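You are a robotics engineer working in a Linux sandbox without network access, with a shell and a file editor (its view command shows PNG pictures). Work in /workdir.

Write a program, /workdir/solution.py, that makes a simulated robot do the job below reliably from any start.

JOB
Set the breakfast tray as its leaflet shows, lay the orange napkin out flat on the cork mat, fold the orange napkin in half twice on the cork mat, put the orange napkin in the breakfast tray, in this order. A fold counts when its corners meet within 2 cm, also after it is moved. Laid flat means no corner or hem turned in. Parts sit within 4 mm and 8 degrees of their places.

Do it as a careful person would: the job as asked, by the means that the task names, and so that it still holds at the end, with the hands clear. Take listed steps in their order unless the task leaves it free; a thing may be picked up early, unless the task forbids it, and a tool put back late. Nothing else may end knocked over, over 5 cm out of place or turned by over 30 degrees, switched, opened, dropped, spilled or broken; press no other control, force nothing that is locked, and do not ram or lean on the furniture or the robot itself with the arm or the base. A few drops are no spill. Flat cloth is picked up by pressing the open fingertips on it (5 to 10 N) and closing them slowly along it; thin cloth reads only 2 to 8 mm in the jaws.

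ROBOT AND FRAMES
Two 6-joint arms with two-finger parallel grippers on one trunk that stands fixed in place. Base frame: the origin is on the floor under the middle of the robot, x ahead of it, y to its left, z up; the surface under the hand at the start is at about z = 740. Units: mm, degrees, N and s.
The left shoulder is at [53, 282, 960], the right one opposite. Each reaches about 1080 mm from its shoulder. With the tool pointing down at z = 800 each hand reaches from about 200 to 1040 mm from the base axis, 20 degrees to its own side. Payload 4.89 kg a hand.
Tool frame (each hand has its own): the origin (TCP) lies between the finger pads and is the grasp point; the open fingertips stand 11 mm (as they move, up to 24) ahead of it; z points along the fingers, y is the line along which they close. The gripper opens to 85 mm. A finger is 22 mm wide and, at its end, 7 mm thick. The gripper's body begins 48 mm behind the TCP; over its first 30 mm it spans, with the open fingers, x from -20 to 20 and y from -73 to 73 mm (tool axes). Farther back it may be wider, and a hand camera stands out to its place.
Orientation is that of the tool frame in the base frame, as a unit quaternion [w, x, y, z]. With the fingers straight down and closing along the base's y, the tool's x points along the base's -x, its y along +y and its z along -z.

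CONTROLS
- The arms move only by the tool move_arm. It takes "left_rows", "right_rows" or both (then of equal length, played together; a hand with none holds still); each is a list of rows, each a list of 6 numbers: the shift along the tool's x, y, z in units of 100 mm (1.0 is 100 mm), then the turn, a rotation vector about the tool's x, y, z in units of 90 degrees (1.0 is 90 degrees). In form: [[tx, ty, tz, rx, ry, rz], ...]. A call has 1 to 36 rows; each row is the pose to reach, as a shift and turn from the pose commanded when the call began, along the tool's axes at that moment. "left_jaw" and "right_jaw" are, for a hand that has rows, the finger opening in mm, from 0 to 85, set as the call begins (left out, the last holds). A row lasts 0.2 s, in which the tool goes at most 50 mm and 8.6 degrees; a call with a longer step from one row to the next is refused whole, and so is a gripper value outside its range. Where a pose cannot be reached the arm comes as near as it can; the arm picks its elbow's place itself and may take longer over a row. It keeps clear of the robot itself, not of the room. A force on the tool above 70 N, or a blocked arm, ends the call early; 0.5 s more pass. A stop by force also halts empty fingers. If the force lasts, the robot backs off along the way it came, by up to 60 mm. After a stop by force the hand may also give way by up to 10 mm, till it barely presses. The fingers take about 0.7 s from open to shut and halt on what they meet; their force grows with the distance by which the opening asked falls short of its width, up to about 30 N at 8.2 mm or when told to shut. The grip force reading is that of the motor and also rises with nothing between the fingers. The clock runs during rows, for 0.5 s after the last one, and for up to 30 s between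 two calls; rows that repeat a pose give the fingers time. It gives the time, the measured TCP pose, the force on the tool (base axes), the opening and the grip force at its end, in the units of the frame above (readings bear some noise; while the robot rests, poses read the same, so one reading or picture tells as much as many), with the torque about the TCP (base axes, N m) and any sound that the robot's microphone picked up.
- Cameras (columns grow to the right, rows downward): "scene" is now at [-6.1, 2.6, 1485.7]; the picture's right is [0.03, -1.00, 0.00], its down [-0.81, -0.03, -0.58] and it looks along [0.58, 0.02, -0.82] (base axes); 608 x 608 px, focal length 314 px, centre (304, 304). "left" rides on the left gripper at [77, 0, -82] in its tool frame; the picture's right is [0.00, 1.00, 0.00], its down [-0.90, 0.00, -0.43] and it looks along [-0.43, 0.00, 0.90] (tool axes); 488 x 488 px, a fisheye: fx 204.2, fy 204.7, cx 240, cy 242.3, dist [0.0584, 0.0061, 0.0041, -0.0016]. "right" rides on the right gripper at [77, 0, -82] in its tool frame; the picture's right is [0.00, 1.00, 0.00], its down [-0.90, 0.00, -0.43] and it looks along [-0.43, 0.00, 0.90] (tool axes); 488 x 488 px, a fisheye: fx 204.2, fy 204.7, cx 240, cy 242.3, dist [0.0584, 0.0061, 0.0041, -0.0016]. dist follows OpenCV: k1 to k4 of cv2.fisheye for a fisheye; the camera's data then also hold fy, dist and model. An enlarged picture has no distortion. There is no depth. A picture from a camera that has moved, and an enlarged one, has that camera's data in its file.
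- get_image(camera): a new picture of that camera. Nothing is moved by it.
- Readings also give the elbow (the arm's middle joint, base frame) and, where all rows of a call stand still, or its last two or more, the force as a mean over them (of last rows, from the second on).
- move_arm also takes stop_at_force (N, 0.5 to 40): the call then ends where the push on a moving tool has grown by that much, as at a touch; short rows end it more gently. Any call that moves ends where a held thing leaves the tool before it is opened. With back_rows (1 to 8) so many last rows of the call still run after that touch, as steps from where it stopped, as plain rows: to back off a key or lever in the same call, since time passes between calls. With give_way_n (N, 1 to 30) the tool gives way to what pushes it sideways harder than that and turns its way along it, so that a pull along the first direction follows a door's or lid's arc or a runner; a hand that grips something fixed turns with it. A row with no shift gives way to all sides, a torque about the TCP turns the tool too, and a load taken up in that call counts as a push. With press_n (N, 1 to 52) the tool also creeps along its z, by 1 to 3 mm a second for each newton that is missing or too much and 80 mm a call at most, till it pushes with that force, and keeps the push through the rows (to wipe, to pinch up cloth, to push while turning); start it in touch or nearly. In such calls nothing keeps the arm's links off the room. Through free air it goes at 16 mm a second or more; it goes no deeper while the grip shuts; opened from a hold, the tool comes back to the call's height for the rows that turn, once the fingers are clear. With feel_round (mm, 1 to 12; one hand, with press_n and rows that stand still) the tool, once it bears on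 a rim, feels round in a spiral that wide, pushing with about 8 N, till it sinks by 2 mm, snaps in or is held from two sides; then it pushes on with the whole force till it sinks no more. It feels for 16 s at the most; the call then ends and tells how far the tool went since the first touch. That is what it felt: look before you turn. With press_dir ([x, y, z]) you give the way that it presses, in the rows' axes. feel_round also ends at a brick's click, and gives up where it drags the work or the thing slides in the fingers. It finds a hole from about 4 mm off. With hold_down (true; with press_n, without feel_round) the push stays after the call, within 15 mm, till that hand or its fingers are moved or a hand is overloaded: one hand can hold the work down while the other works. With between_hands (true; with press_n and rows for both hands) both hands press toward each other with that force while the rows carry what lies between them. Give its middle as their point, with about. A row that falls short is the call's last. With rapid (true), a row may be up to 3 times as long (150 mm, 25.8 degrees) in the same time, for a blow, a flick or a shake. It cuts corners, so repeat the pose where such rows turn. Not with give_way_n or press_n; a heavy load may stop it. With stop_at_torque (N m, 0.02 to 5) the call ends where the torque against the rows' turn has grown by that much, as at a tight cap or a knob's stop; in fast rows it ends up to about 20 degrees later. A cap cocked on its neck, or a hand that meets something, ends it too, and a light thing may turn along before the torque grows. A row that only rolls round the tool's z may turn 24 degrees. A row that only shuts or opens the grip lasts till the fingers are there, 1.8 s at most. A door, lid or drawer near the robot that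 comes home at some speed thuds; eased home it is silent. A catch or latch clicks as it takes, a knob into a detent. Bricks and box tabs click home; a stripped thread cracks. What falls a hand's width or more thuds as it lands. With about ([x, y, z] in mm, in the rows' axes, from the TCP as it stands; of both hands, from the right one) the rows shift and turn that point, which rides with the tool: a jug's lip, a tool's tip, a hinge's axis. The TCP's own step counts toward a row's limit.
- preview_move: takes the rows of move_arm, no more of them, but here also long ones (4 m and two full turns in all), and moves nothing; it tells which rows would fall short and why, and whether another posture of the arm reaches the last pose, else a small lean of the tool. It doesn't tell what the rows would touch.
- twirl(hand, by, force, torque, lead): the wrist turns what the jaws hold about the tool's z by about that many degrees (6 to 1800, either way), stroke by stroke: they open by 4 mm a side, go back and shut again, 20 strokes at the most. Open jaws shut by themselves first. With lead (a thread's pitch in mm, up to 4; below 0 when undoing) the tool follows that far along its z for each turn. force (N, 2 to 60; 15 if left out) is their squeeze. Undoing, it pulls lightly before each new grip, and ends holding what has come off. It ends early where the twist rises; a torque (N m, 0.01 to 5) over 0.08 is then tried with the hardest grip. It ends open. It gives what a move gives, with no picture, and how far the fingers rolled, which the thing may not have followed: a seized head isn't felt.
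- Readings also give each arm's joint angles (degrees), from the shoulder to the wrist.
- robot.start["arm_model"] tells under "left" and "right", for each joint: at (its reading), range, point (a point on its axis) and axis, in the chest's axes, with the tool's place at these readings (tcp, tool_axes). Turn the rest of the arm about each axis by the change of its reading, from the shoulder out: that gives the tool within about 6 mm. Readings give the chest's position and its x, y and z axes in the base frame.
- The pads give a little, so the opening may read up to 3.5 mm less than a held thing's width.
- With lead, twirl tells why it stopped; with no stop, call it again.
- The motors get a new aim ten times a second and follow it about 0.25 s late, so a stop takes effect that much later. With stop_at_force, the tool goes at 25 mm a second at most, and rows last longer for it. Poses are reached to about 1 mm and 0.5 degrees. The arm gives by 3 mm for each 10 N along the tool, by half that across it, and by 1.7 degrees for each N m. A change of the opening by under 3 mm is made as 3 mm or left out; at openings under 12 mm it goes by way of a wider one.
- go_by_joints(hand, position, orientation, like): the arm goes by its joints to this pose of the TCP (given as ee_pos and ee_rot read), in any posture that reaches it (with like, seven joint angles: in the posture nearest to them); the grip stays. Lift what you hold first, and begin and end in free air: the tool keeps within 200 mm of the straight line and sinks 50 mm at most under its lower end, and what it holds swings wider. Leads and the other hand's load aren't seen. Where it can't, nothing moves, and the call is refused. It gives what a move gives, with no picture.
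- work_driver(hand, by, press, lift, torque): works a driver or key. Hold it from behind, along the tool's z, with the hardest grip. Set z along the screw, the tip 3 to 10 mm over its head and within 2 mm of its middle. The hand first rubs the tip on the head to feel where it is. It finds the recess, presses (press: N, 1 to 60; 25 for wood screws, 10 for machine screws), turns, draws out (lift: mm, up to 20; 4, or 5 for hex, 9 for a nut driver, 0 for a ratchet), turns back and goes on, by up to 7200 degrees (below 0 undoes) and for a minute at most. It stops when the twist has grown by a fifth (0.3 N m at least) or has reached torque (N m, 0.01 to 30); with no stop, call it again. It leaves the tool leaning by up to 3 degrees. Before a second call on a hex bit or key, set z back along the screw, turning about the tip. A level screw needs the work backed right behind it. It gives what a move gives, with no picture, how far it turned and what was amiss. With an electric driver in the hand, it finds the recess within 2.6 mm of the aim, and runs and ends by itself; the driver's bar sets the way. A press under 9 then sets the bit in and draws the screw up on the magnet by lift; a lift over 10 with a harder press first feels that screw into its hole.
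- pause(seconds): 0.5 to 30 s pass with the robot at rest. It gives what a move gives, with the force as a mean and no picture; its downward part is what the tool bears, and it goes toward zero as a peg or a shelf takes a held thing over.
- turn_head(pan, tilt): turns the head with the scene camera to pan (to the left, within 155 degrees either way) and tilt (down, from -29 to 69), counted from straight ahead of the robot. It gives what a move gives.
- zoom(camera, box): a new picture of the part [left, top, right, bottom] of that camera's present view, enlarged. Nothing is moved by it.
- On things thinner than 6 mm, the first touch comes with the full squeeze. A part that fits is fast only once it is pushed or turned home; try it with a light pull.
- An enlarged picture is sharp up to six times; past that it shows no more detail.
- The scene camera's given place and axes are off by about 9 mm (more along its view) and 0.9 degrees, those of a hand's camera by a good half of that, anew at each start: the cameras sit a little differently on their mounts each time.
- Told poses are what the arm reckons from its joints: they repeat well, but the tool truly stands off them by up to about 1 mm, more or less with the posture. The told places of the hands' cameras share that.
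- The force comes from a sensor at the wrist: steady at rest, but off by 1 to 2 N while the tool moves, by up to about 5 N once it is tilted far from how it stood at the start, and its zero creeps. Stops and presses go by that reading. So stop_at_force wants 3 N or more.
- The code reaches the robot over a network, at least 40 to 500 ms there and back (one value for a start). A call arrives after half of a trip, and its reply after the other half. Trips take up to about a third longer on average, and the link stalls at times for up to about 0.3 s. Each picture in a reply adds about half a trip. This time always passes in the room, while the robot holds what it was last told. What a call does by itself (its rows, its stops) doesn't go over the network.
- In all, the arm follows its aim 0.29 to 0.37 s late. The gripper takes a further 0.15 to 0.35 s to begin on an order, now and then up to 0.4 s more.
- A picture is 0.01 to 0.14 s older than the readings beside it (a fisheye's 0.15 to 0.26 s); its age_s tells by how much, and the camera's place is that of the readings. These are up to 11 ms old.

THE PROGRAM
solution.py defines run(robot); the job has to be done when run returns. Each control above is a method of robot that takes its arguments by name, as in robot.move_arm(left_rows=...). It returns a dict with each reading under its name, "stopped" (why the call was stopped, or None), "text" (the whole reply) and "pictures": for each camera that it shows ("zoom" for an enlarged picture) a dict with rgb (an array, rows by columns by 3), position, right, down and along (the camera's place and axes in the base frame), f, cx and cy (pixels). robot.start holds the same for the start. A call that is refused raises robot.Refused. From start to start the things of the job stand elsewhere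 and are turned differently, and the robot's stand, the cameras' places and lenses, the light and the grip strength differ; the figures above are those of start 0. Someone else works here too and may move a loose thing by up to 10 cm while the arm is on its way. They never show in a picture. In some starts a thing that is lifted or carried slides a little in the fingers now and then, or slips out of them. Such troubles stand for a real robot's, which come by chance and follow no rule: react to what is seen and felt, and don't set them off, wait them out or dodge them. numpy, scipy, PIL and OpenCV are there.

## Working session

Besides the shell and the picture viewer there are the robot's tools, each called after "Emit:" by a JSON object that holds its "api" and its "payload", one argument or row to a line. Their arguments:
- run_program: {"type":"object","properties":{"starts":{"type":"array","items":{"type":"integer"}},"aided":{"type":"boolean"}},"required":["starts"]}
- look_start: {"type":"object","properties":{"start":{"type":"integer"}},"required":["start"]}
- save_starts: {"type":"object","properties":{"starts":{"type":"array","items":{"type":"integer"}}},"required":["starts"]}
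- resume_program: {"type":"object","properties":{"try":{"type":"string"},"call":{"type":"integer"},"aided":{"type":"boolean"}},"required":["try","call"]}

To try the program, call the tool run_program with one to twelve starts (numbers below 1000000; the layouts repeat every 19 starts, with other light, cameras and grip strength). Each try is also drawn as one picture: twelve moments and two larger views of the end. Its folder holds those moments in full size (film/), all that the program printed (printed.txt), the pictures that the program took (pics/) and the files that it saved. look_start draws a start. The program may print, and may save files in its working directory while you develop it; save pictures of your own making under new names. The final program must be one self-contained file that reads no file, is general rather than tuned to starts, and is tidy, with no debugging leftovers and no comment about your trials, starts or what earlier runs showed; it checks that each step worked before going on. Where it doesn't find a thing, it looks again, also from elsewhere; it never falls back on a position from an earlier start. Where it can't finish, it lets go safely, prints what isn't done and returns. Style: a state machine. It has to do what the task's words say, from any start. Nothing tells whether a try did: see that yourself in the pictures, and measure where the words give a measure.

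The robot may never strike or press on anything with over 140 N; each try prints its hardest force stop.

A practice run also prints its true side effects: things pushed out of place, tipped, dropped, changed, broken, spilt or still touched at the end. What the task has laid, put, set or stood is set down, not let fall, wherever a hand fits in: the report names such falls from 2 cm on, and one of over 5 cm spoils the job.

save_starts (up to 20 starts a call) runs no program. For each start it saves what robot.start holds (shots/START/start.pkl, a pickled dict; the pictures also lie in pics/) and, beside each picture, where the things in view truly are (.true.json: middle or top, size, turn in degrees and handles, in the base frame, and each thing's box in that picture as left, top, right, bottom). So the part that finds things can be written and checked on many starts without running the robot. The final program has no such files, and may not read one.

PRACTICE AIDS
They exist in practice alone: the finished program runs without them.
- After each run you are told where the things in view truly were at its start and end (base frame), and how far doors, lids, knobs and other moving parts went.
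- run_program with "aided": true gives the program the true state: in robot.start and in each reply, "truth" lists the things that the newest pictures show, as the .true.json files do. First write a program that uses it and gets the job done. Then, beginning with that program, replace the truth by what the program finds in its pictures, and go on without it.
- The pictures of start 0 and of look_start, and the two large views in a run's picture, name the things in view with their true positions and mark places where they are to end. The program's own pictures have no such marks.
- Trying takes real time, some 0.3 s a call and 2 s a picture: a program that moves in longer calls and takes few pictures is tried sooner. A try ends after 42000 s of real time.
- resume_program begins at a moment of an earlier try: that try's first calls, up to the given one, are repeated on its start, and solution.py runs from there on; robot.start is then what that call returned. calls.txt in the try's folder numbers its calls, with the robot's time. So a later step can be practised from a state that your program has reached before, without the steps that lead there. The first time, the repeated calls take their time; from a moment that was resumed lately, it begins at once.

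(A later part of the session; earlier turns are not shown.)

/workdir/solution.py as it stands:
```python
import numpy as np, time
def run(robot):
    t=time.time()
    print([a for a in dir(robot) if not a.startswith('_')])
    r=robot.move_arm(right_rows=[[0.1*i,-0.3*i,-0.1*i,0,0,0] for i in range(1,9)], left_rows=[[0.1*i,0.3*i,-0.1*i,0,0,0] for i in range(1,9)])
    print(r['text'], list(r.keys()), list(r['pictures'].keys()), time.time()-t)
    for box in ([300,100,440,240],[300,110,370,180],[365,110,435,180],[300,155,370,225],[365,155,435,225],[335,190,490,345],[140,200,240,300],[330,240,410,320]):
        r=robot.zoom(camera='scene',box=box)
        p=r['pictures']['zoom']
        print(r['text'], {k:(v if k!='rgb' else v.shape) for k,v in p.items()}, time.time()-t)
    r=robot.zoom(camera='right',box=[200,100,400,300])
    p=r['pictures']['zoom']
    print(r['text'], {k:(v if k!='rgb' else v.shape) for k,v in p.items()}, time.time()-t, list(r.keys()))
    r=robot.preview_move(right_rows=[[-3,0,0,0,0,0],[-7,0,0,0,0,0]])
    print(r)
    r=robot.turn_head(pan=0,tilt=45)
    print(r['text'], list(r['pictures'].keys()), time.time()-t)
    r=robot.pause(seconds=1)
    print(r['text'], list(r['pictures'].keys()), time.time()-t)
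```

```bash
cd /workdir; ls -R runs | head -60; head -30 runs/002_start0/printed.txt | cut -c1-400; cat runs/002_start0/calls.txt | cut -c1-200
```

```text
runs:
002_start0

runs/002_start0:
calls.txt
film
film.png
pics
printed.txt
solution.py

runs/002_start0/film:
00_0s.png
01_0s.png
02_0s.png
03_5s.png
04_5s.png
05_5s.png
06_5s.png
07_5s.png
08_5s.png
09_9s.png
10_9s.png
11_9s.png

runs/002_start0/pics:
000_left.json
000_left.png
000_right.json
000_right.png
000_scene.json
000_scene.png
002_zoom.json
002_zoom.png
003_zoom.json
003_zoom.png
004_zoom.json
004_zoom.png
005_zoom.json
005_zoom.png
006_zoom.json
006_zoom.png
007_zoom.json
007_zoom.png
008_zoom.json
008_zoom.png
009_zoom.json
009_zoom.png
011_zoom.json
011_zoom.png
['Refused', 'start']
time_s: 2.4
left_ee_pos: [569.7, 494.9, 1125.1]
left_ee_rot: [0.001, 0.0, 1.0, -0.002]
left_ft_force: [-0.1, -0.4, -0.5]
left_moment: [0.08, -0.02, -0.02]
left_opening: 85.3
left_gripper_force: 0.0
left_joint angles: [-23.5, 0.7, 0.0, 91.9, 92.6, 89.8, -23.6]
left_elbow: [68.1, 415.9, 1384.8]
right_ee_pos: [571.2, -520.0, 1100.5]
right_ee_rot: [0.001, 0.0, 1.0, 0.001]
right_ft_force: [0.0, 0.7, 0.3]
right_moment: [-0.08, 0.01, -0.01]
right_opening: 85.3
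right_gripper_force: 0.1
right_joint angles: [-26.1, 1.8, 0.0, 94.4, 96.2, 89.8, -26.1]
right_elbow: [74.9, -420.2, 1384.9]
left joints allow a turn about the tool's z of: [150.0, -190.0]
right joints allow a turn about the tool's z of: [200.0, -150.0]
chest position: [0.1, 0.1, 960.1]
chest axes: [[1.0, 0.0, 0.0], [0.0, 1.0, -0.0001], [0.0, 0.0001, 1.0]]
head pan, tilt: [1.9, 54.6] ['stopped', 'text', 'time_s', 'left_ee_pos', 'left_ee_rot', 'left_ft_force', 'left_moment', 'left_opening', 'left_gripper_force', 'left_joint angles', 'left_elbow', 'right_ee_pos', 'right_ee_rot', 'right_ft_force', 'right_moment', 'right_opening', 'right_gripper_force', 'right_joint angles', 'right_elbow', "left joints allow a turn about the tool's z of", "right joints 
4.34 times; it has an f, cx and cy of its own {'position': array([  -6.1,    2.6, 1485.7]), 'right': array([ 0.0324, -0.9995,  0.    ]), 'down': array([-0.8149, -0.0264, -0.579 ]), 'along': array([ 0.5787,  0.0187, -0.8153]), 'f': 1363.9, 'cx': 17.4, 'cy': 885.9, 'age_s': 0.035, 'rgb': (608, 608, 3)} 5.1459081172943115
8.68 times; it has an f, cx and cy of its own {'position': array([  -6.1,    2.6, 1485.7]), 'right': array([ 0.0324, -0.9995,  0.    ]), 'down': array([-0.8149, -0.0264, -0.579 ]), 'along': array([ 0.5787,  0.0187, -0.8153]), 'f': 2727.9, 'cx': 34.7, 'cy': 1685.0, 'age_s': 0.037, 'rgb': (608, 608, 3)} 6.365242958068848
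8.68 times; it has an f, cx and cy of its own {'position': array([  -6.1,    2.6, 1485.7]), 'right': array([ 0.0324, -0.9995,  0.    ]), 'down': array([-0.8149, -0.0264, -0.579 ]), 'along': array([ 0.5787,  0.0187, -0.8153]), 'f': 2727.9, 'cx': -529.8, 'cy': 1685.0, 'age_s': 0.032, 'rgb': (608, 608, 3)} 7.554661989212036
8.68 times; it has an f, cx and cy of its own {'position': array([  -6.1,    2.6, 1485.7]), 'right': array([ 0.0324, -0.9995,  0.    ]), 'down': array([-0.8149, -0.0264, -0.579 ]), 'along': array([ 0.5787,  0.0187, -0.8153]), 'f': 2727.9, 'cx': 34.7, 'cy': 1294.2, 'age_s': 0.05, 'rgb': (608, 608, 3)} 8.764436721801758
8.68 times; it has an f, cx and cy of its own {'position': array([  -6.1,    2.6, 1485.7]), 'right': array([ 0.0324, -0.9995,  0.    ]), 'down': array([-0.8149, -0.0264, -0.579 ]), 'along': array([ 0.5787,  0.0187, -0.8153]), 'f': 2727.9, 'cx': -529.8, 'cy': 1294.2, 'age_s': 0.052, 'rgb': (608, 608, 3)} 9.921146631240845
3.92 times; it has an f, cx and cy of its own {'position': array([  -6.1,    2.6, 1485.7]), 'right': array([ 0.0324, -0.9995,  0.    ]), 'down': array([-0.8149, -0.0264, -0.579 ]), 'along': array([ 0.5787,  0.0187, -0.8153]), 'f': 1231.9, 'cx': -121.6, 'cy': 447.2, 'age_s': 0.043, 'rgb': (608, 608, 3)} 11.139526844024658
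6.08 times; it has an f, cx and cy of its own {'position': array([  -6.1,    2.6, 1485.7]), 'right': array([ 0.0324, -0.9995,  0.    ]), 'down': array([-0.8149, -0.0264, -0.579 ]), 'along': array([ 0.5787,  0.0187, -0.8153]), 'f': 1909.5, 'cx': 997.1, 'cy': 632.3, 'age_s': 0.028, 'rgb': (608, 608, 3)} 12.199966192245483
1 2.4 s move_arm
2 2.6 s zoom
3 3.0 s zoom
4 3.3 s zoom
5 3.6 s zoom
6 4.0 s zoom
7 4.4 s zoom
8 4.7 s zoom
9 5.1 s zoom
10 5.4 s zoom
11 5.8 s preview_move
12 7.1 s turn_head
13 8.8 s pause
```

View /workdir/runs/002_start0/film.png

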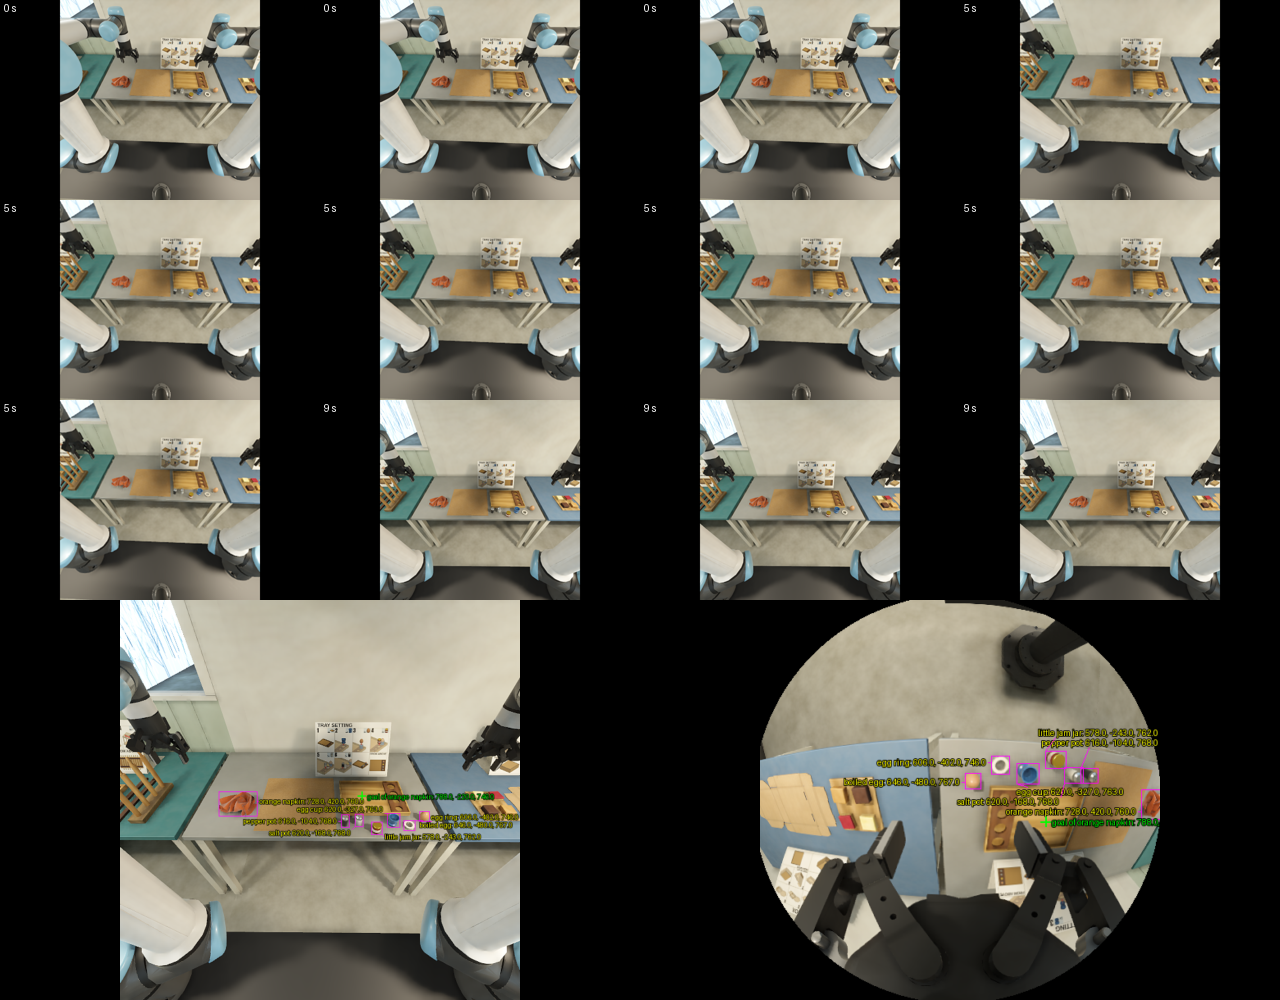

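```bash
cd /workdir; cat > mont.py <<'EOF'
import sys
from PIL import Image
import numpy as np
# usage: mont.py out cols size files...
out=sys.argv[1]; cols=int(sys.argv[2]); size=int(sys.argv[3]); fs=sys.argv[4:]
from PIL import ImageDraw
rows=(len(fs)+cols-1)//cols
M=Image.new('RGB',(cols*size,rows*size))
for i,f in enumerate(fs):
    im=Image.open(f).convert('RGB'); s=size/max(im.size); im=im.resize((int(im.size[0]*s),int(im.size[1]*s)),Image.LANCZOS)
    d=ImageDraw.Draw(im); t=f.replace('runs/','').replace('pics/','').replace('.png',''); d.rectangle([0,0,6*len(t)+4,12],fill=(0,0,0)); d.text((2,0),t,fill=(255,255,0))
    M.paste(im,((i%cols)*size,(i//cols)*size))
M.save(out)
EOF
python3 mont.py pics/m.png 2 608 runs/002_start0/pics/00[3456]_zoom.png; python3 mont.py pics/m2.png 2 608 runs/002_start0/pics/00[2789]_zoom.png
```

```text
(no output)
```

View /workdir/pics/m.png

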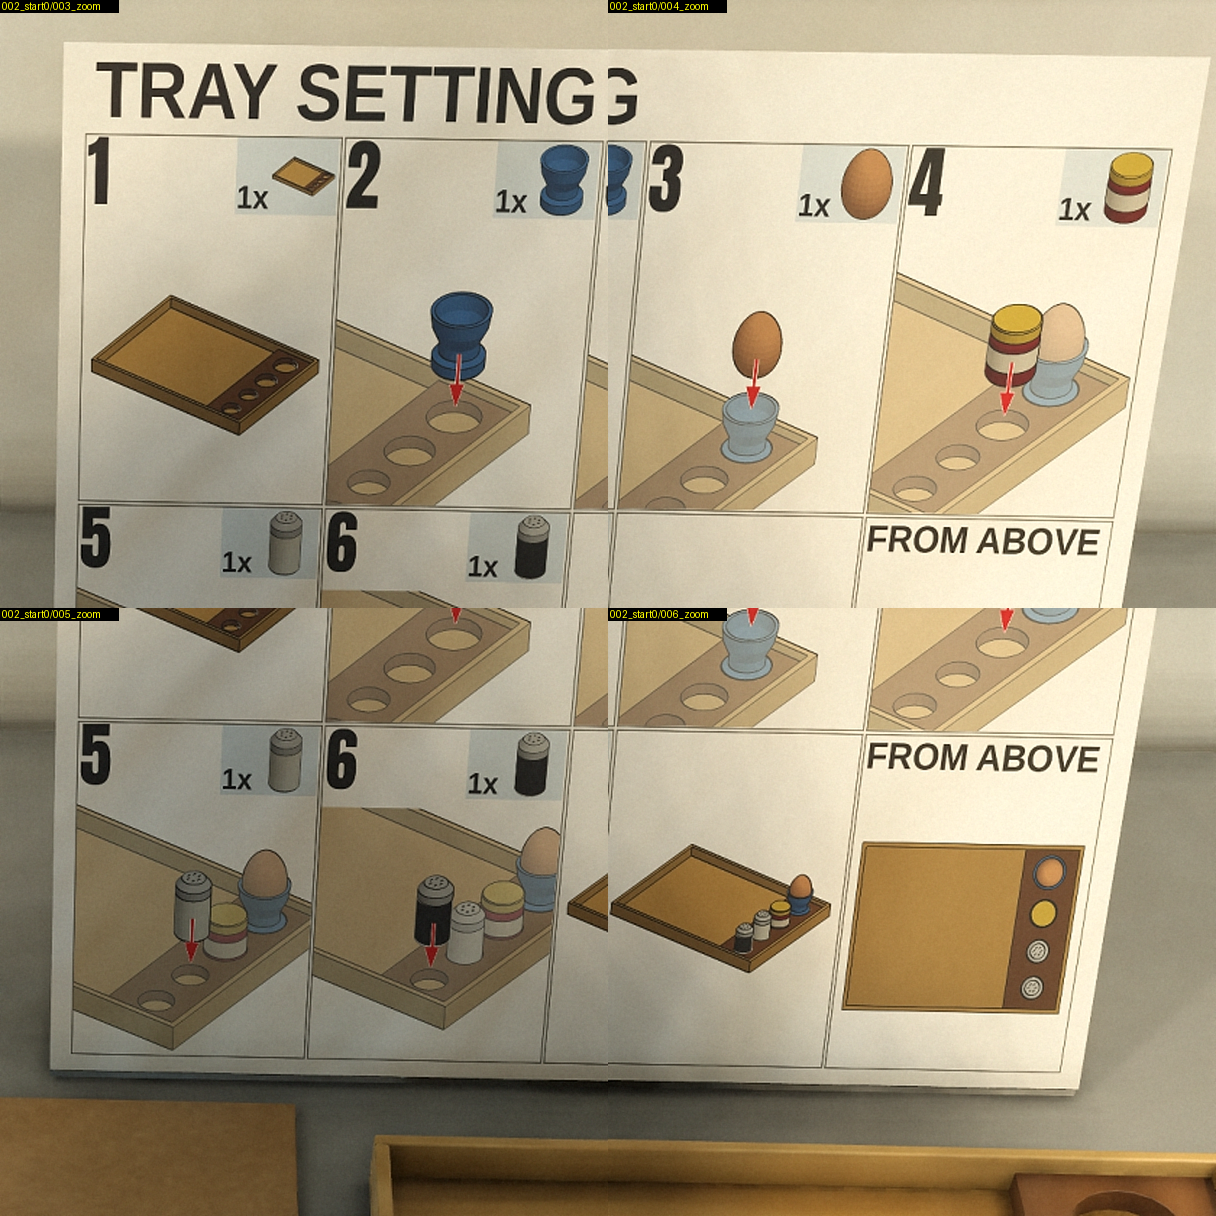

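View /workdir/pics/m2.png

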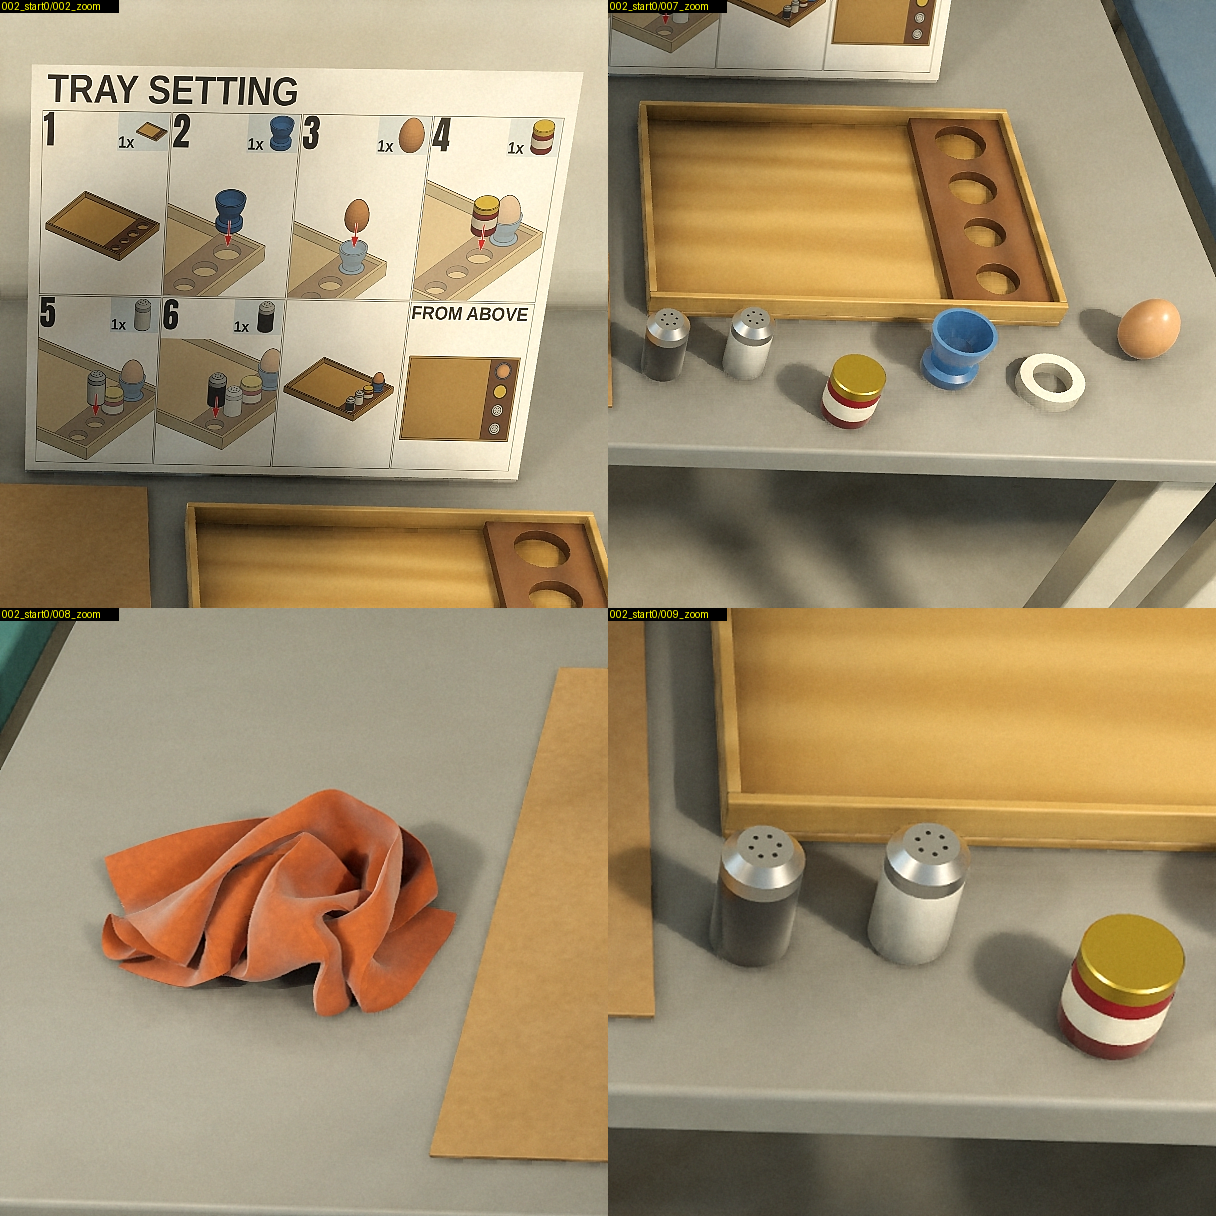

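```bash
mkdir -p /workdir/dev; cd /workdir
cat > dev/xlib.py <<'EOF'
import time, json
import numpy as np, cv2
from scipy.spatial.transform import Rotation as Rot
np.set_printoptions(precision=1, suppress=True, linewidth=200)
UP=np.array([0,0,1.0])
def unit(v):
    v=np.asarray(v,float); return v/np.linalg.norm(v)
def rz(a): return Rot.from_euler('z',a,degrees=True).as_matrix()
def rot(axis,a): return Rot.from_rotvec(unit(axis)*np.radians(a)).as_matrix()
def down(yaw=0): return rz(yaw)@np.diag([-1.,1,-1])
def frame(z,x):
    z=unit(z); x=np.asarray(x,float); x=unit(x-z*(x@z)); return np.column_stack([x,np.cross(z,x),z])
def tip(w): return 11+np.sqrt(57.15**2-(w/2-5.8)**2)-43.8
def V(*a): return np.array(a,float)
def project(c,P):
    d=np.asarray(P,float)-c['position']; x,y,z=d@c['right'],d@c['down'],d@c['along']
    if 'dist' in c:
        r=np.hypot(x,y); t=np.arctan2(r,z); k=c['dist']; td=t*(1+k[0]*t**2+k[1]*t**4+k[2]*t**6+k[3]*t**8)
        return np.stack([c['cx']+c['f']*td*x/r,c['cy']+c['fy']*td*y/r],-1)
    return np.stack([c['cx']+c['f']*x/z,c['cy']+c['f']*y/z],-1)
class X:
    def __init__(s,robot):
        s.r=robot; s.st=dict(robot.start); s.t0=time.time(); s.truth=robot.start.get('truth'); s.scene=None; s.n=0
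        if 'left_ee_pos' not in s.st: s.upd(robot.pause(seconds=0.5))
    def upd(s,r):
        s.n+=1
        if 'left_ee_pos' in r: s.st=r
        if r.get('truth'): s.truth=r['truth']
        if r['stopped']: print('STOPPED',r['stopped'])
        for l in r['text'].split('\n'):
            if not l.startswith(('time_s','left_','right_','chest','head','left joints','right joints')) and 'has an f' not in l and l.strip(): print('   TEXT',l[:300])
        return r
    def pose(s,h):
        q=s.st[h+'_ee_rot']; return np.array(s.st[h+'_ee_pos'],float),Rot.from_quat([q[1],q[2],q[3],q[0]]).as_matrix()
    def go(s,left=None,right=None,speed=200,jaw=None,turn=40,hold=0,**o):
        W={h:([w] if isinstance(w,tuple) else w) for h,w in (('left',left),('right',right)) if w is not None}
        cur={h:s.pose(h) for h in W}; D={h:[] for h in W}
        for i in range(max(len(w) for w in W.values())):
            nx={}
            for h in W:
                p,R=W[h][min(i,len(W[h])-1)]; nx[h]=(cur[h][0] if p is None else np.array(p,float),cur[h][1] if R is None else R)
            rv={h:Rot.from_matrix(cur[h][1].T@nx[h][1]).as_rotvec() for h in W}
            n=max(1,int(np.ceil(max(max(np.linalg.norm(nx[h][0]-cur[h][0])/(speed*.2),np.degrees(np.linalg.norm(rv[h]))/(turn*.2)) for h in W))))
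            for h in W:
                for k in range(1,n+1): D[h].append((cur[h][0]+(nx[h][0]-cur[h][0])*k/n,cur[h][1]@Rot.from_rotvec(rv[h]*k/n).as_matrix()))
            cur=nx
        for h in W: D[h]+= [D[h][-1]]*hold
        N=len(next(iter(D.values()))); i=0
        while i<N:
            a={}
            for h in W:
                p0,R0=s.pose(h)
                a[h+'_rows']=[[float(v) for v in np.r_[R0.T@(p-p0)/100,Rot.from_matrix(R0.T@R).as_rotvec()/(np.pi/2)]] for p,R in D[h][i:i+36]]
            m=min(next((k for k,r in enumerate(rows) if np.linalg.norm(r[3:])>1.85),len(rows)) for rows in a.values())
            a={k:v[:m] for k,v in a.items()}
            if jaw is not None and i==0:
                for h in W:
                    j=jaw.get(h) if isinstance(jaw,dict) else jaw
                    if j is not None: a[h+'_jaw']=float(j)
            r=s.upd(s.r.move_arm(**a,**o)); i+=m
            if r['stopped']: break
        return r
    def one(s,h,w,**o): return s.go(**{h:w},**o)
    def still(s,hs,n=1,jaw=None,**o):
        a={}
        for h in ([hs] if isinstance(hs,str) else hs):
            a[h+'_rows']=[[0]*6]*n
            if jaw is not None: a[h+'_jaw']=float(jaw)
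        return s.upd(s.r.move_arm(**a,**o))
    def head(s,pan,tilt):
        s.upd(s.r.turn_head(pan=pan,tilt=tilt)); s.scene=None
    def img(s,c):
        p=s.upd(s.r.get_image(camera=c))['pictures'][c]
        if c=='scene': s.scene=p
        return p
    def zoom(s,P,rad=250):
        if s.scene is None: s.img('scene')
        c=s.scene; u=project(c,P); h=c['f']*rad/((np.asarray(P)-c['position'])@c['along'])
        u=np.clip(u,h,607-h)
        return s.upd(s.r.zoom(camera='scene',box=[int(u[0]-h),int(u[1]-h),int(u[0]+h),int(u[1]+h)]))['pictures']['zoom']
    def hz(s,h,box): return s.upd(s.r.zoom(camera=h,box=box))['pictures']['zoom']
    def thing(s,n,key=None): return next((t for t in s.truth if t['name']==n and (key is None or key in t)),None)
    def corners(s): return np.array(s.thing('orange napkin')['own_corners'])
    def log(s,m):
        t=s.thing('orange napkin') if s.truth else None
        print(f"[{s.n} {s.st['time_s']}s real {time.time()-s.t0:.0f}] {m}",*[f"| {h[0]} {s.st[h+'_ee_pos']} o{s.st[h+'_opening']} F{s.st[h+'_ft_force']}" for h in ('left','right')])
        if t: print('      nap',[[int(v) for v in c] for c in t.get('own_corners',t.get('corners'))],t.get('lies_open'),t.get('top_z'),{k:v for k,v in t.items() if k not in('name','centre','corners','own_corners','lies_open','top_z','box')})
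EOF
cat > mk <<'EOF'
#!/bin/bash
cd /workdir/dev; cat "$@" > ../solution.py; python3 -m py_compile ../solution.py; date
EOF
chmod +x mk
cat > dev/e1.py <<'EOF'
def run(robot):
    x=X(robot)
    nap=x.thing('orange napkin'); c=V(*nap['centre']); mat=V(*x.thing('cork mat')['top'])
    x.head(8,38)
    x.go(left=(V(c[0],c[1],860),down()),jaw=60); x.log('above')
    x.go(left=(V(c[0],c[1],770),down()),speed=100); x.log('down')
    x.still('left',4,jaw=0); x.log('closed')
    x.go(left=[(V(c[0],c[1],1050),down()),(V(680,125,1200),down())]); x.log('lift')
    x.zoom(V(680,125,1030),280); x.log('pic')
    Rr=frame([1,1,0],UP)
    x.go(right=(V(680-200,125-200,1000),Rr)); x.log('right there')
    x.img('right')
    C=x.corners(); low=C[np.argmin(C[:,2])]
    g=low+V(0,0,15)
    x.go(right=[(g-Rr[:,2]*80,Rr),(g-Rr[:,2]*8,Rr)],jaw=70); x.img('right'); x.log('at corner')
    x.still('right',4,jaw=0); x.log('closed'); x.img('right')
    x.go(left=(V(680,230,1050),down()),right=(V(680,100,1100),Rr)); x.log('level')
    x.still('left',3,jaw=60)
    x.go(left=(V(600,400,1100),down()),right=(V(680,125,1220),down()),hold=5); x.zoom(V(680,125,1000),280); x.log('hang')
    Rl=frame([1,-1,0],UP)
    x.go(left=(V(680-200,125+200,900),Rl)); x.img('left')
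    for a in (-45,-90,-135):
        x.go(right=(V(680,125,1220),down(-a)),hold=3); x.zoom(V(680,125,1000),280); x.img('left'); x.log('turn')
EOF
./mk xlib.py e1.py
```

```text
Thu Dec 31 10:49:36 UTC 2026
```

Emit:
{"api": "run_program", "payload": {
  "starts": [0],
  "aided": true
}}

```text
start 0: the program ran to its end; ended at 43 s after 28 calls; force stops 0; side effects: none; picture: runs/003_start0/film.png
truly, at the start (base frame, mm): egg cup middle [620.0, -327.0, 763.0], turned -99.0 degrees; boiled egg middle [646.0, -480.0, 767.0], turned 27.0 degrees; salt pot middle [620.0, -168.0, 768.0], turned 9.0 degrees; pepper pot middle [616.0, -104.0, 768.0], turned 99.0 degrees; little jam jar middle [578.0, -243.0, 762.0], turned 9.0 degrees; orange napkin middle [728.0, 420.0, 760.0], its own corners [[690.0, 433.0, 743.0], [741.0, 335.0, 743.0], [768.0, 535.0, 752.0], [696.0, 510.0, 740.0]], 22% lying open; cork mat top [763.0, 125.0, 743.0], turned -90.0 degrees; breakfast tray top [788.0, -220.0, 746.0], turned -90.0 degrees; egg ring middle [606.0, -402.0, 746.0], turned -90.0 degrees; breakfast tray middle [788.0, -260.0, 752.0], turned -90.0 degrees
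truly, at the end (base frame, mm): egg cup middle [620.0, -327.0, 763.0], turned -99.0 degrees; boiled egg middle [646.0, -480.0, 767.0], turned 27.0 degrees; salt pot middle [620.0, -168.0, 768.0], turned 9.0 degrees; pepper pot middle [616.0, -104.0, 768.0], turned 99.0 degrees; little jam jar middle [578.0, -243.0, 762.0], turned 9.0 degrees; orange napkin middle [675.0, 190.0, 757.0], its own corners [[532.0, 196.0, 753.0], [724.0, 119.0, 744.0], [752.0, 298.0, 744.0], [614.0, 190.0, 744.0]], 29% lying open; cork mat top [763.0, 125.0, 743.0], turned -90.0 degrees; breakfast tray top [788.0, -220.0, 746.0], turned -90.0 degrees
at its end (1 is at the shoulder); short by 40.0 mm and 3.0 degrees)
   TEXT taken
[11 21.6s real 193] at corner | l [680.5, 125.4, 1199.7] o4.0 F[-0.3, 0.2, -0.3] | r [586.7, -32.1, 1039.2] o70.3 F[0.3, -1.5, -2.8]
      nap [[641, 130, 1155], [712, 59, 1051], [693, 196, 1114], [608, 157, 1127]] 0.14 1213.0 {}
[12 24.3s real 221] closed | l [680.5, 125.3, 1199.7] o4.0 F[-0.1, 0.4, -0.5] | r [586.6, -32.0, 1039.1] o0.0 F[0.1, -1.3, -2.9]
      nap [[641, 130, 1155], [711, 59, 1051], [693, 196, 1114], [608, 157, 1127]] 0.14 1213.0 {}
   TEXT taken
   TEXT right hand out of reach, approached as far as the arm can: row 3 (row 3: joint 6 at its end (1 is at the shoulder); short by 12.0 mm and 3.0 degrees)
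[14 26.1s real 242] level | l [679.5, 188.0, 1110.0] o4.0 F[-0.2, 0.0, -0.6] | r [636.9, 38.8, 1072.0] o0.0 F[-0.1, -1.8, -2.7]
      nap [[640, 192, 1065], [713, 124, 960], [691, 258, 1024], [606, 220, 1037]] 0.14 1123.0 {}
   TEXT right hand out of reach, approached as far as the arm can: row 17 (row 17: joint 3 at its end (1 is at the shoulder); short by 8.0 mm and 6.0 degrees)
[17 32.7s real 269] hang | l [608.8, 377.3, 1100.3] o59.6 F[-0.1, -0.1, -0.2] | r [673.1, 112.2, 1197.3] o0.0 F[0.2, -0.1, 0.7]
      nap [[532, 196, 753], [724, 119, 744], [752, 298, 744], [614, 190, 744]] 0.29 799.0 {}
   TEXT taken
   TEXT right hand out of reach, approached as far as the arm can: row 1 (row 1: joint 3 at its end (1 is at the shoulder); short by 4.0 mm and 6.0 degrees)
   TEXT taken
[22 39.1s real 287] turn | l [481.4, 325.1, 899.8] o59.6 F[-3.7, -3.0, -2.3] | r [672.9, 111.8, 1197.0] o0.0 F[0.6, 0.2, 0.6]
      nap [[532, 196, 753], [724, 119, 744], [752, 298, 744], [614, 190, 744]] 0.29 799.0 {}
   TEXT right hand out of reach, approached as far as the arm can: row 1 (row 1: joint 3 at its end (1 is at the shoulder); short by 3.0 mm and 4.0 degrees)
   TEXT taken
[25 40.8s real 293] turn | l [481.4, 325.2, 899.8] o59.6 F[-3.7, -2.8, -2.4] | r [671.6, 111.5, 1197.1] o0.0 F[0.9, 0.4, 0.5]
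      nap [[532, 196, 753], [724, 119, 744], [752, 298, 744], [614, 190, 744]] 0.29 799.0 {}
   TEXT right hand out of reach, approached as far as the arm can: row 1 (row 1: joint 3 at its end (1 is at the shoulder); short by 2.0 mm and 4.0 degrees)
   TEXT taken
[28 42.5s real 298] turn | l [481.4, 325.1, 899.8] o59.6 F[-3.7, -2.8, -2.5] | r [671.1, 110.5, 1197.0] o0.0 F[0.6, 0.6, 0.1]
      nap [[532, 196, 753], [724, 119, 744], [752, 298, 744], [614, 190, 744]] 0.29 799.0 {}
```

```bash
cd /workdir; head -22 runs/003_start0/printed.txt | cut -c1-260; ls runs/003_start0/pics | grep png | tr '\n' ' '; python3 mont.py pics/m.png 3 500 $(ls runs/003_start0/pics/*.png | sed -n '5,10p')
```

```text
[2 3.6s real 5] above | l [728.3, 420.3, 860.2] o60.5 F[0.2, -0.2, 0.1] | r [651.5, -280.3, 1020.1] o85.3 F[-0.5, 0.3, 0.1]
      nap [[690, 433, 743], [741, 335, 743], [768, 535, 752], [696, 510, 740]] 0.22 796.0 {}
[3 5.5s real 12] down | l [728.0, 420.3, 770.1] o60.5 F[-0.1, -0.4, 0.7] | r [651.4, -280.3, 1020.2] o85.3 F[-0.6, 0.4, 0.2]
      nap [[690, 433, 742], [741, 335, 743], [780, 539, 749], [697, 512, 741]] 0.24 794.0 {}
[4 10.1s real 57] closed | l [727.8, 419.7, 770.1] o4.0 F[-0.3, 0.2, 1.9] | r [651.5, -280.3, 1020.2] o85.3 F[-0.4, 0.3, 0.3]
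      nap [[684, 425, 741], [739, 336, 743], [743, 520, 748], [675, 496, 741]] 0.22 793.0 {}
[5 14.2s real 105] lift | l [680.2, 125.1, 1200.1] o4.0 F[-0.2, 0.7, -0.4] | r [651.4, -280.2, 1020.2] o85.3 F[-0.9, 0.3, -0.2]
      nap [[641, 129, 1155], [712, 56, 1052], [692, 196, 1115], [609, 163, 1128]] 0.14 1214.0 {}
   TEXT taken
[7 14.2s real 114] pic | l [680.2, 125.1, 1200.1] o4.0 F[-0.2, 0.7, -0.4] | r [651.4, -280.2, 1020.2] o85.3 F[-0.9, 0.3, -0.2]
      nap [[641, 130, 1155], [711, 58, 1051], [692, 196, 1115], [607, 156, 1127]] 0.14 1213.0 {}
   TEXT right hand out of reach, approached as far as the arm can: row 19 (row 19: joint 6 at its end (1 is at the shoulder); short by 7.0 mm and 5.0 degrees)
[8 19.6s real 166] right there | l [680.4, 125.3, 1199.8] o4.0 F[-0.6, 0.2, -0.6] | r [484.2, -80.0, 1001.2] o85.3 F[0.4, -1.8, -2.6]
      nap [[641, 130, 1155], [712, 59, 1051], [693, 196, 1115], [608, 158, 1127]] 0.14 1213.0 {}
   TEXT taken
   TEXT right hand out of reach, approached as far as the arm can: row 4 (row 4: joint 6 at its end (1 is at the shoulder); short by 40.0 mm and 3.0 degrees)
   TEXT taken
[11 21.6s real 193] at corner | l [680.5, 125.4, 1199.7] o4.0 F[-0.3, 0.2, -0.3] | r [586.7, -32.1, 1039.2] o70.3 F[0.3, -1.5, -2.8]
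      nap [[641, 130, 1155], [712, 59, 1051], [693, 196, 1114], [608, 157, 1127]] 0.14 1213.0 {}
[12 24.3s real 221] closed | l [680.5, 125.3, 1199.7] o4.0 F[-0.1, 0.4, -0.5] | r [586.6, -32.0, 1039.1] o0.0 F[0.1, -1.3, -2.9]
      nap [[641, 130, 1155], [711, 59, 1051], [693, 196, 1114], [608, 157, 1127]] 0.14 1213.0 {}
   TEXT taken
000_left.png 000_right.png 000_scene.png 008_scene.png 009_zoom.png 012_right.png 014_right.png 016_right.png 022_zoom.png 024_left.png 027_zoom.png 028_left.png 030_zoom.png 031_left.png 033_zoom.png 034_left.png 
```

View /workdir/pics/m.png

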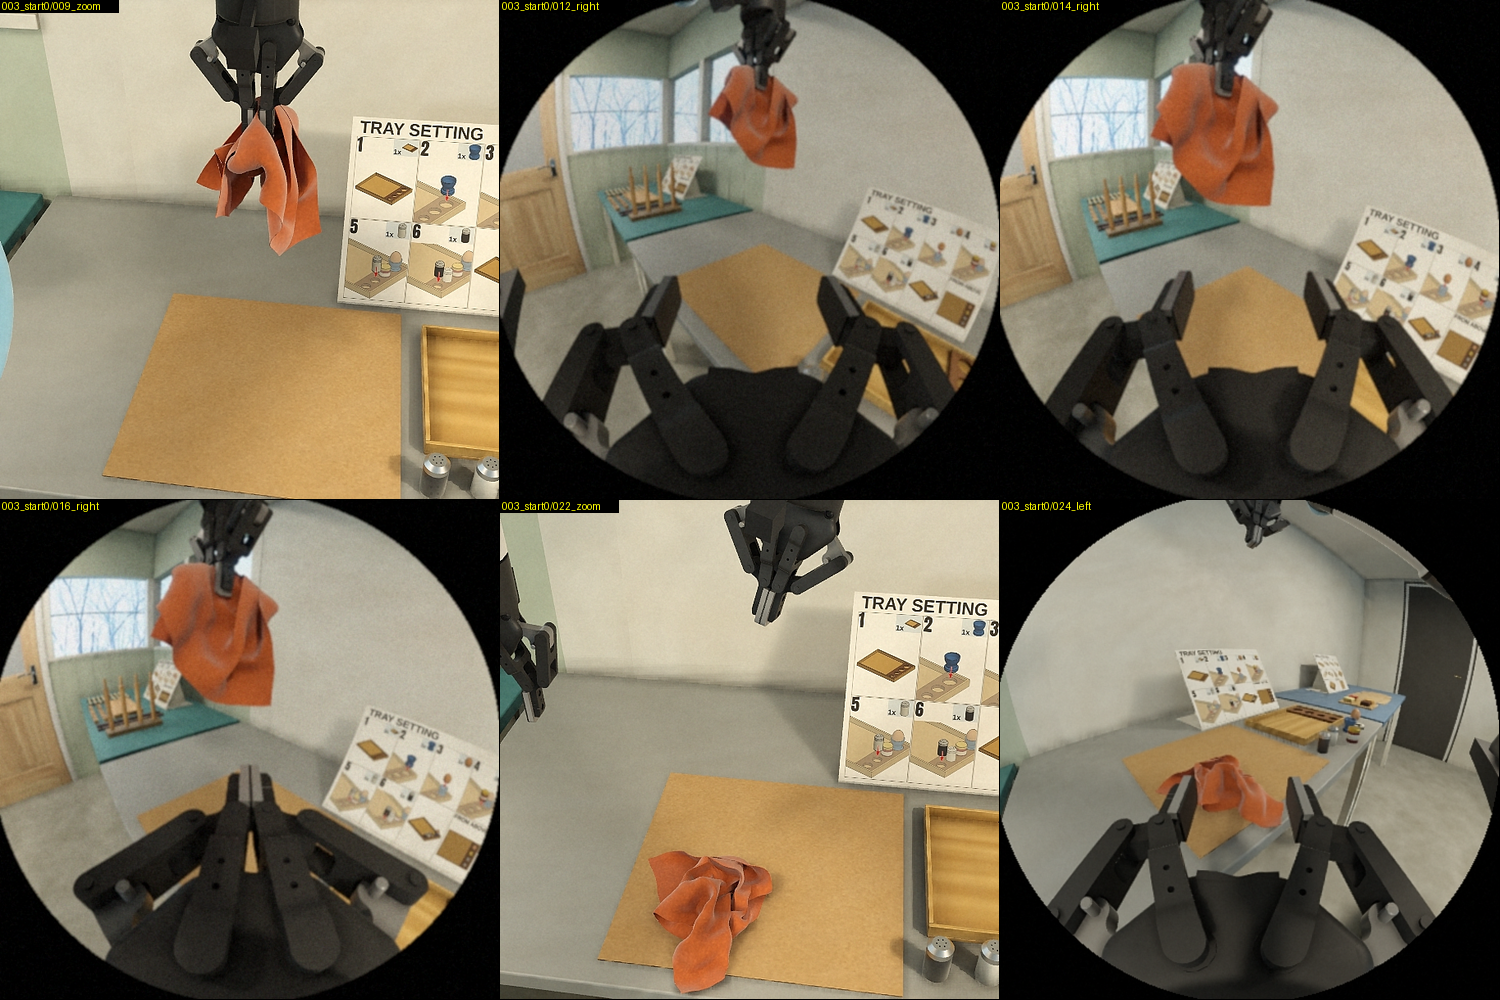

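```bash
cd /workdir; cat >> dev/xlib.py <<'EOF'
def ik(h,p,R):
    s=1 if h=='left' else -1
    z=R[:,2]; W=np.asarray(p,float)-242*z-V(60,s*420,960); r=np.hypot(W[0],W[1])
    if r<140: return None
    phi=np.arctan2(W[1],W[0])+s*np.arcsin(134/r); f=V(np.cos(phi),np.sin(phi),0); n=V(-f[1],f[0],0)
    a5=np.cross(z,n); sn=np.linalg.norm(a5); a5/=sn
    w1=W-100*a5; d=np.hypot(w1@f,w1[2])
    if d>816.5: return None
    q3=np.arccos((d*d-425**2-392**2)/(2*425*392)); q2=np.pi/2-np.arctan2(w1[2],w1@f)-np.arctan2(392*np.sin(q3),425+392*np.cos(q3))
    q4=q2+q3+np.arctan2(a5[2],a5@f); q5=np.arccos(z@n); x0=-a5
    q6=s*np.arctan2(np.cross(x0,R[:,0])@-z,x0@R[:,0])
    return np.degrees([-s*phi,q2,q3,q4,q5,q6])
EOF
cd dev; python3 -c "
from xlib import *
import pickle
print(ik('left',V(649.5,254.9,1045.6),down()),ik('right',V(651.5,-280.2,1020.1),down()),ik('left',V(569.7,494.8,1125.3),down()),ik('right',V(571.2,-520,1100.4),down()))
for s in range(19):
    t=json.load(open(f'../shots/{s}/pics/000_scene.true.json'))
    n=[a for a in t['things'] if a['name']=='orange napkin'][0]; C=np.array(n['own_corners'])
    print(s,np.linalg.norm(C-np.roll(C,1,0),axis=1),np.linalg.norm((C-n['centre'])[:,:2],axis=1),C[:,2],n['top_z'])
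d=pickle.load(open('../shots/14/start.pkl','rb')); print(d['text'])
from PIL import Image
ims=[]
for s in range(20):
    d=pickle.load(open(f'../shots/{s}/start.pkl','rb')); t=json.load(open(f'../shots/{s}/pics/000_scene.true.json'))
    n=[a for a in t['things'] if a['name']=='orange napkin'][0]; C=np.array(n['own_corners']); c=d['pictures']['left']
    g=np.linspace(160,-160,300); P=np.stack(np.broadcast_arrays(n['centre'][0]+g[:,None],n['centre'][1]+g[None,:],745.),-1)
    u=project(c,P).astype('float32'); im=cv2.remap(c['rgb'],u[...,0],u[...,1],cv2.INTER_CUBIC)
    for k in C: cv2.circle(im,(int(150-(k[1]-n['centre'][1])*300/320),int(150-(k[0]-n['centre'][0])*300/320)),4,(0,255,0),1)
    ims.append(im)
Image.fromarray(np.vstack([np.hstack(ims[i:i+5]) for i in range(0,20,5)])).save('../pics/m.png')
"
```

```text
[  3.   15.6  86.5 102.   90.    3. ] [  0.6  15.8  90.  105.8  90.    0.6] [-23.4   0.8  91.8  92.6  90.  -23.4] [-26.    1.8  94.4  96.2  90.  -26. ]
0 [ 77.3 110.5 202.   77.2] [ 40.2  86.  121.8  95.5] [743. 743. 752. 740.] 796.0
1 [ 83.3  91.6 158.6  21.8] [44.  76.9 82.  91.9] [745. 741. 756. 741.] 796.0
2 [ 83.4 110.7 122.8  89. ] [ 35.4  80.9  56.4 106.6] [741. 743. 741. 741.] 796.0
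3 [ 90.5 104.9 203.8  76.7] [ 27.8  87.7 131.5  97.6] [741. 742. 741. 741.] 804.0
4 [ 96.9 120.2  91.1 149.6] [ 37.1  86.8  15.8 125. ] [741. 741. 795. 741.] 807.0
5 [ 75.  111.8  99.9 120.6] [41.6 82.8 52.5 96.8] [742. 742. 786. 741.] 806.0
6 [ 92.  116.4  99.8 113. ] [ 42.7  77.9  25.  117.2] [741. 740. 770. 741.] 798.0
7 [107.4 115.7  85.4 159.8] [ 20.6 101.8  40.  116.8] [741. 743. 787. 741.] 805.0
8 [ 88.2 112.  102.6 150.4] [ 40.8  83.   84.9 105. ] [742. 741. 750. 741.] 799.0
9 [ 79.2 115.6  72.8 150.9] [ 29.3  87.5  43.1 104.4] [741. 742. 786. 741.] 809.0
10 [ 86.6 107.5 140.9  80.6] [ 27.7  85.   65.4 102. ] [741. 743. 754. 741.] 805.0
11 [ 67.4 102.7 157.2  32. ] [31.4 90.4 74.3 81.4] [743. 742. 764. 741.] 795.0
12 [ 91.4 107.7 115.7 180.5] [ 46.9  85.4 103.2 105.2] [741. 743. 750. 741.] 801.0
13 [ 68.2 102.   77.8 116.7] [37.  80.5 47.6 89.4] [743. 742. 780. 741.] 799.0
14 [ 94.4 117.5 106.6 113.1] [ 40.5  83.5  34.2 117.6] [741. 743. 767. 741.] 806.0
15 [ 57.1 110.5 173.7  49. ] [46.5 76.  97.1 90.9] [742. 743. 761. 741.] 799.0
16 [105.9 110.3  95.6 125. ] [ 34.4  83.8  14.  121.2] [741. 741. 776. 741.] 795.0
17 [ 70.8 102.2 186.2  50.2] [42.4 88.1 97.7 86.4] [741. 742. 754. 741.] 797.0
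18 [ 78.2 108.2 137.1  64.5] [37.5 88.3 67.1 94.4] [741. 741. 747. 741.] 798.0
time_s: 0.0
left_ee_pos: [467.9, -75.4, 1023.0]
left_ee_rot: [0.0, 0.0, 1.0, 0.0]
left_ft_force: [0.0, 0.0, 0.0]
left_moment: [0.0, 0.0, 0.0]
left_opening: 85.1
left_gripper_force: 0.1
left_joint angles: [38.5, 20.2, 0.0, 83.6, 103.8, 90.0, 38.5]
left_elbow: [171.0, 323.0, 1358.9]
right_ee_pos: [206.3, -924.5, 1032.4]
right_ee_rot: [0.0, 0.001, 1.0, -0.001]
right_ft_force: [0.0, 0.0, 0.0]
right_moment: [0.0, 0.0, 0.0]
right_opening: 85.1
right_gripper_force: 0.0
right_joint angles: [-88.6, 4.2, 0.0, 102.0, 106.3, 90.1, -88.5]
right_elbow: [68.0, -450.9, 1383.8]
chest position: [0.1, 0.2, 960.0]
chest axes: [[1.0, 0.0, 0.0], [0.0, 1.0, 0.0], [0.0, 0.0, 1.0]]
head pan, tilt: [-33.8, 52.0]
```

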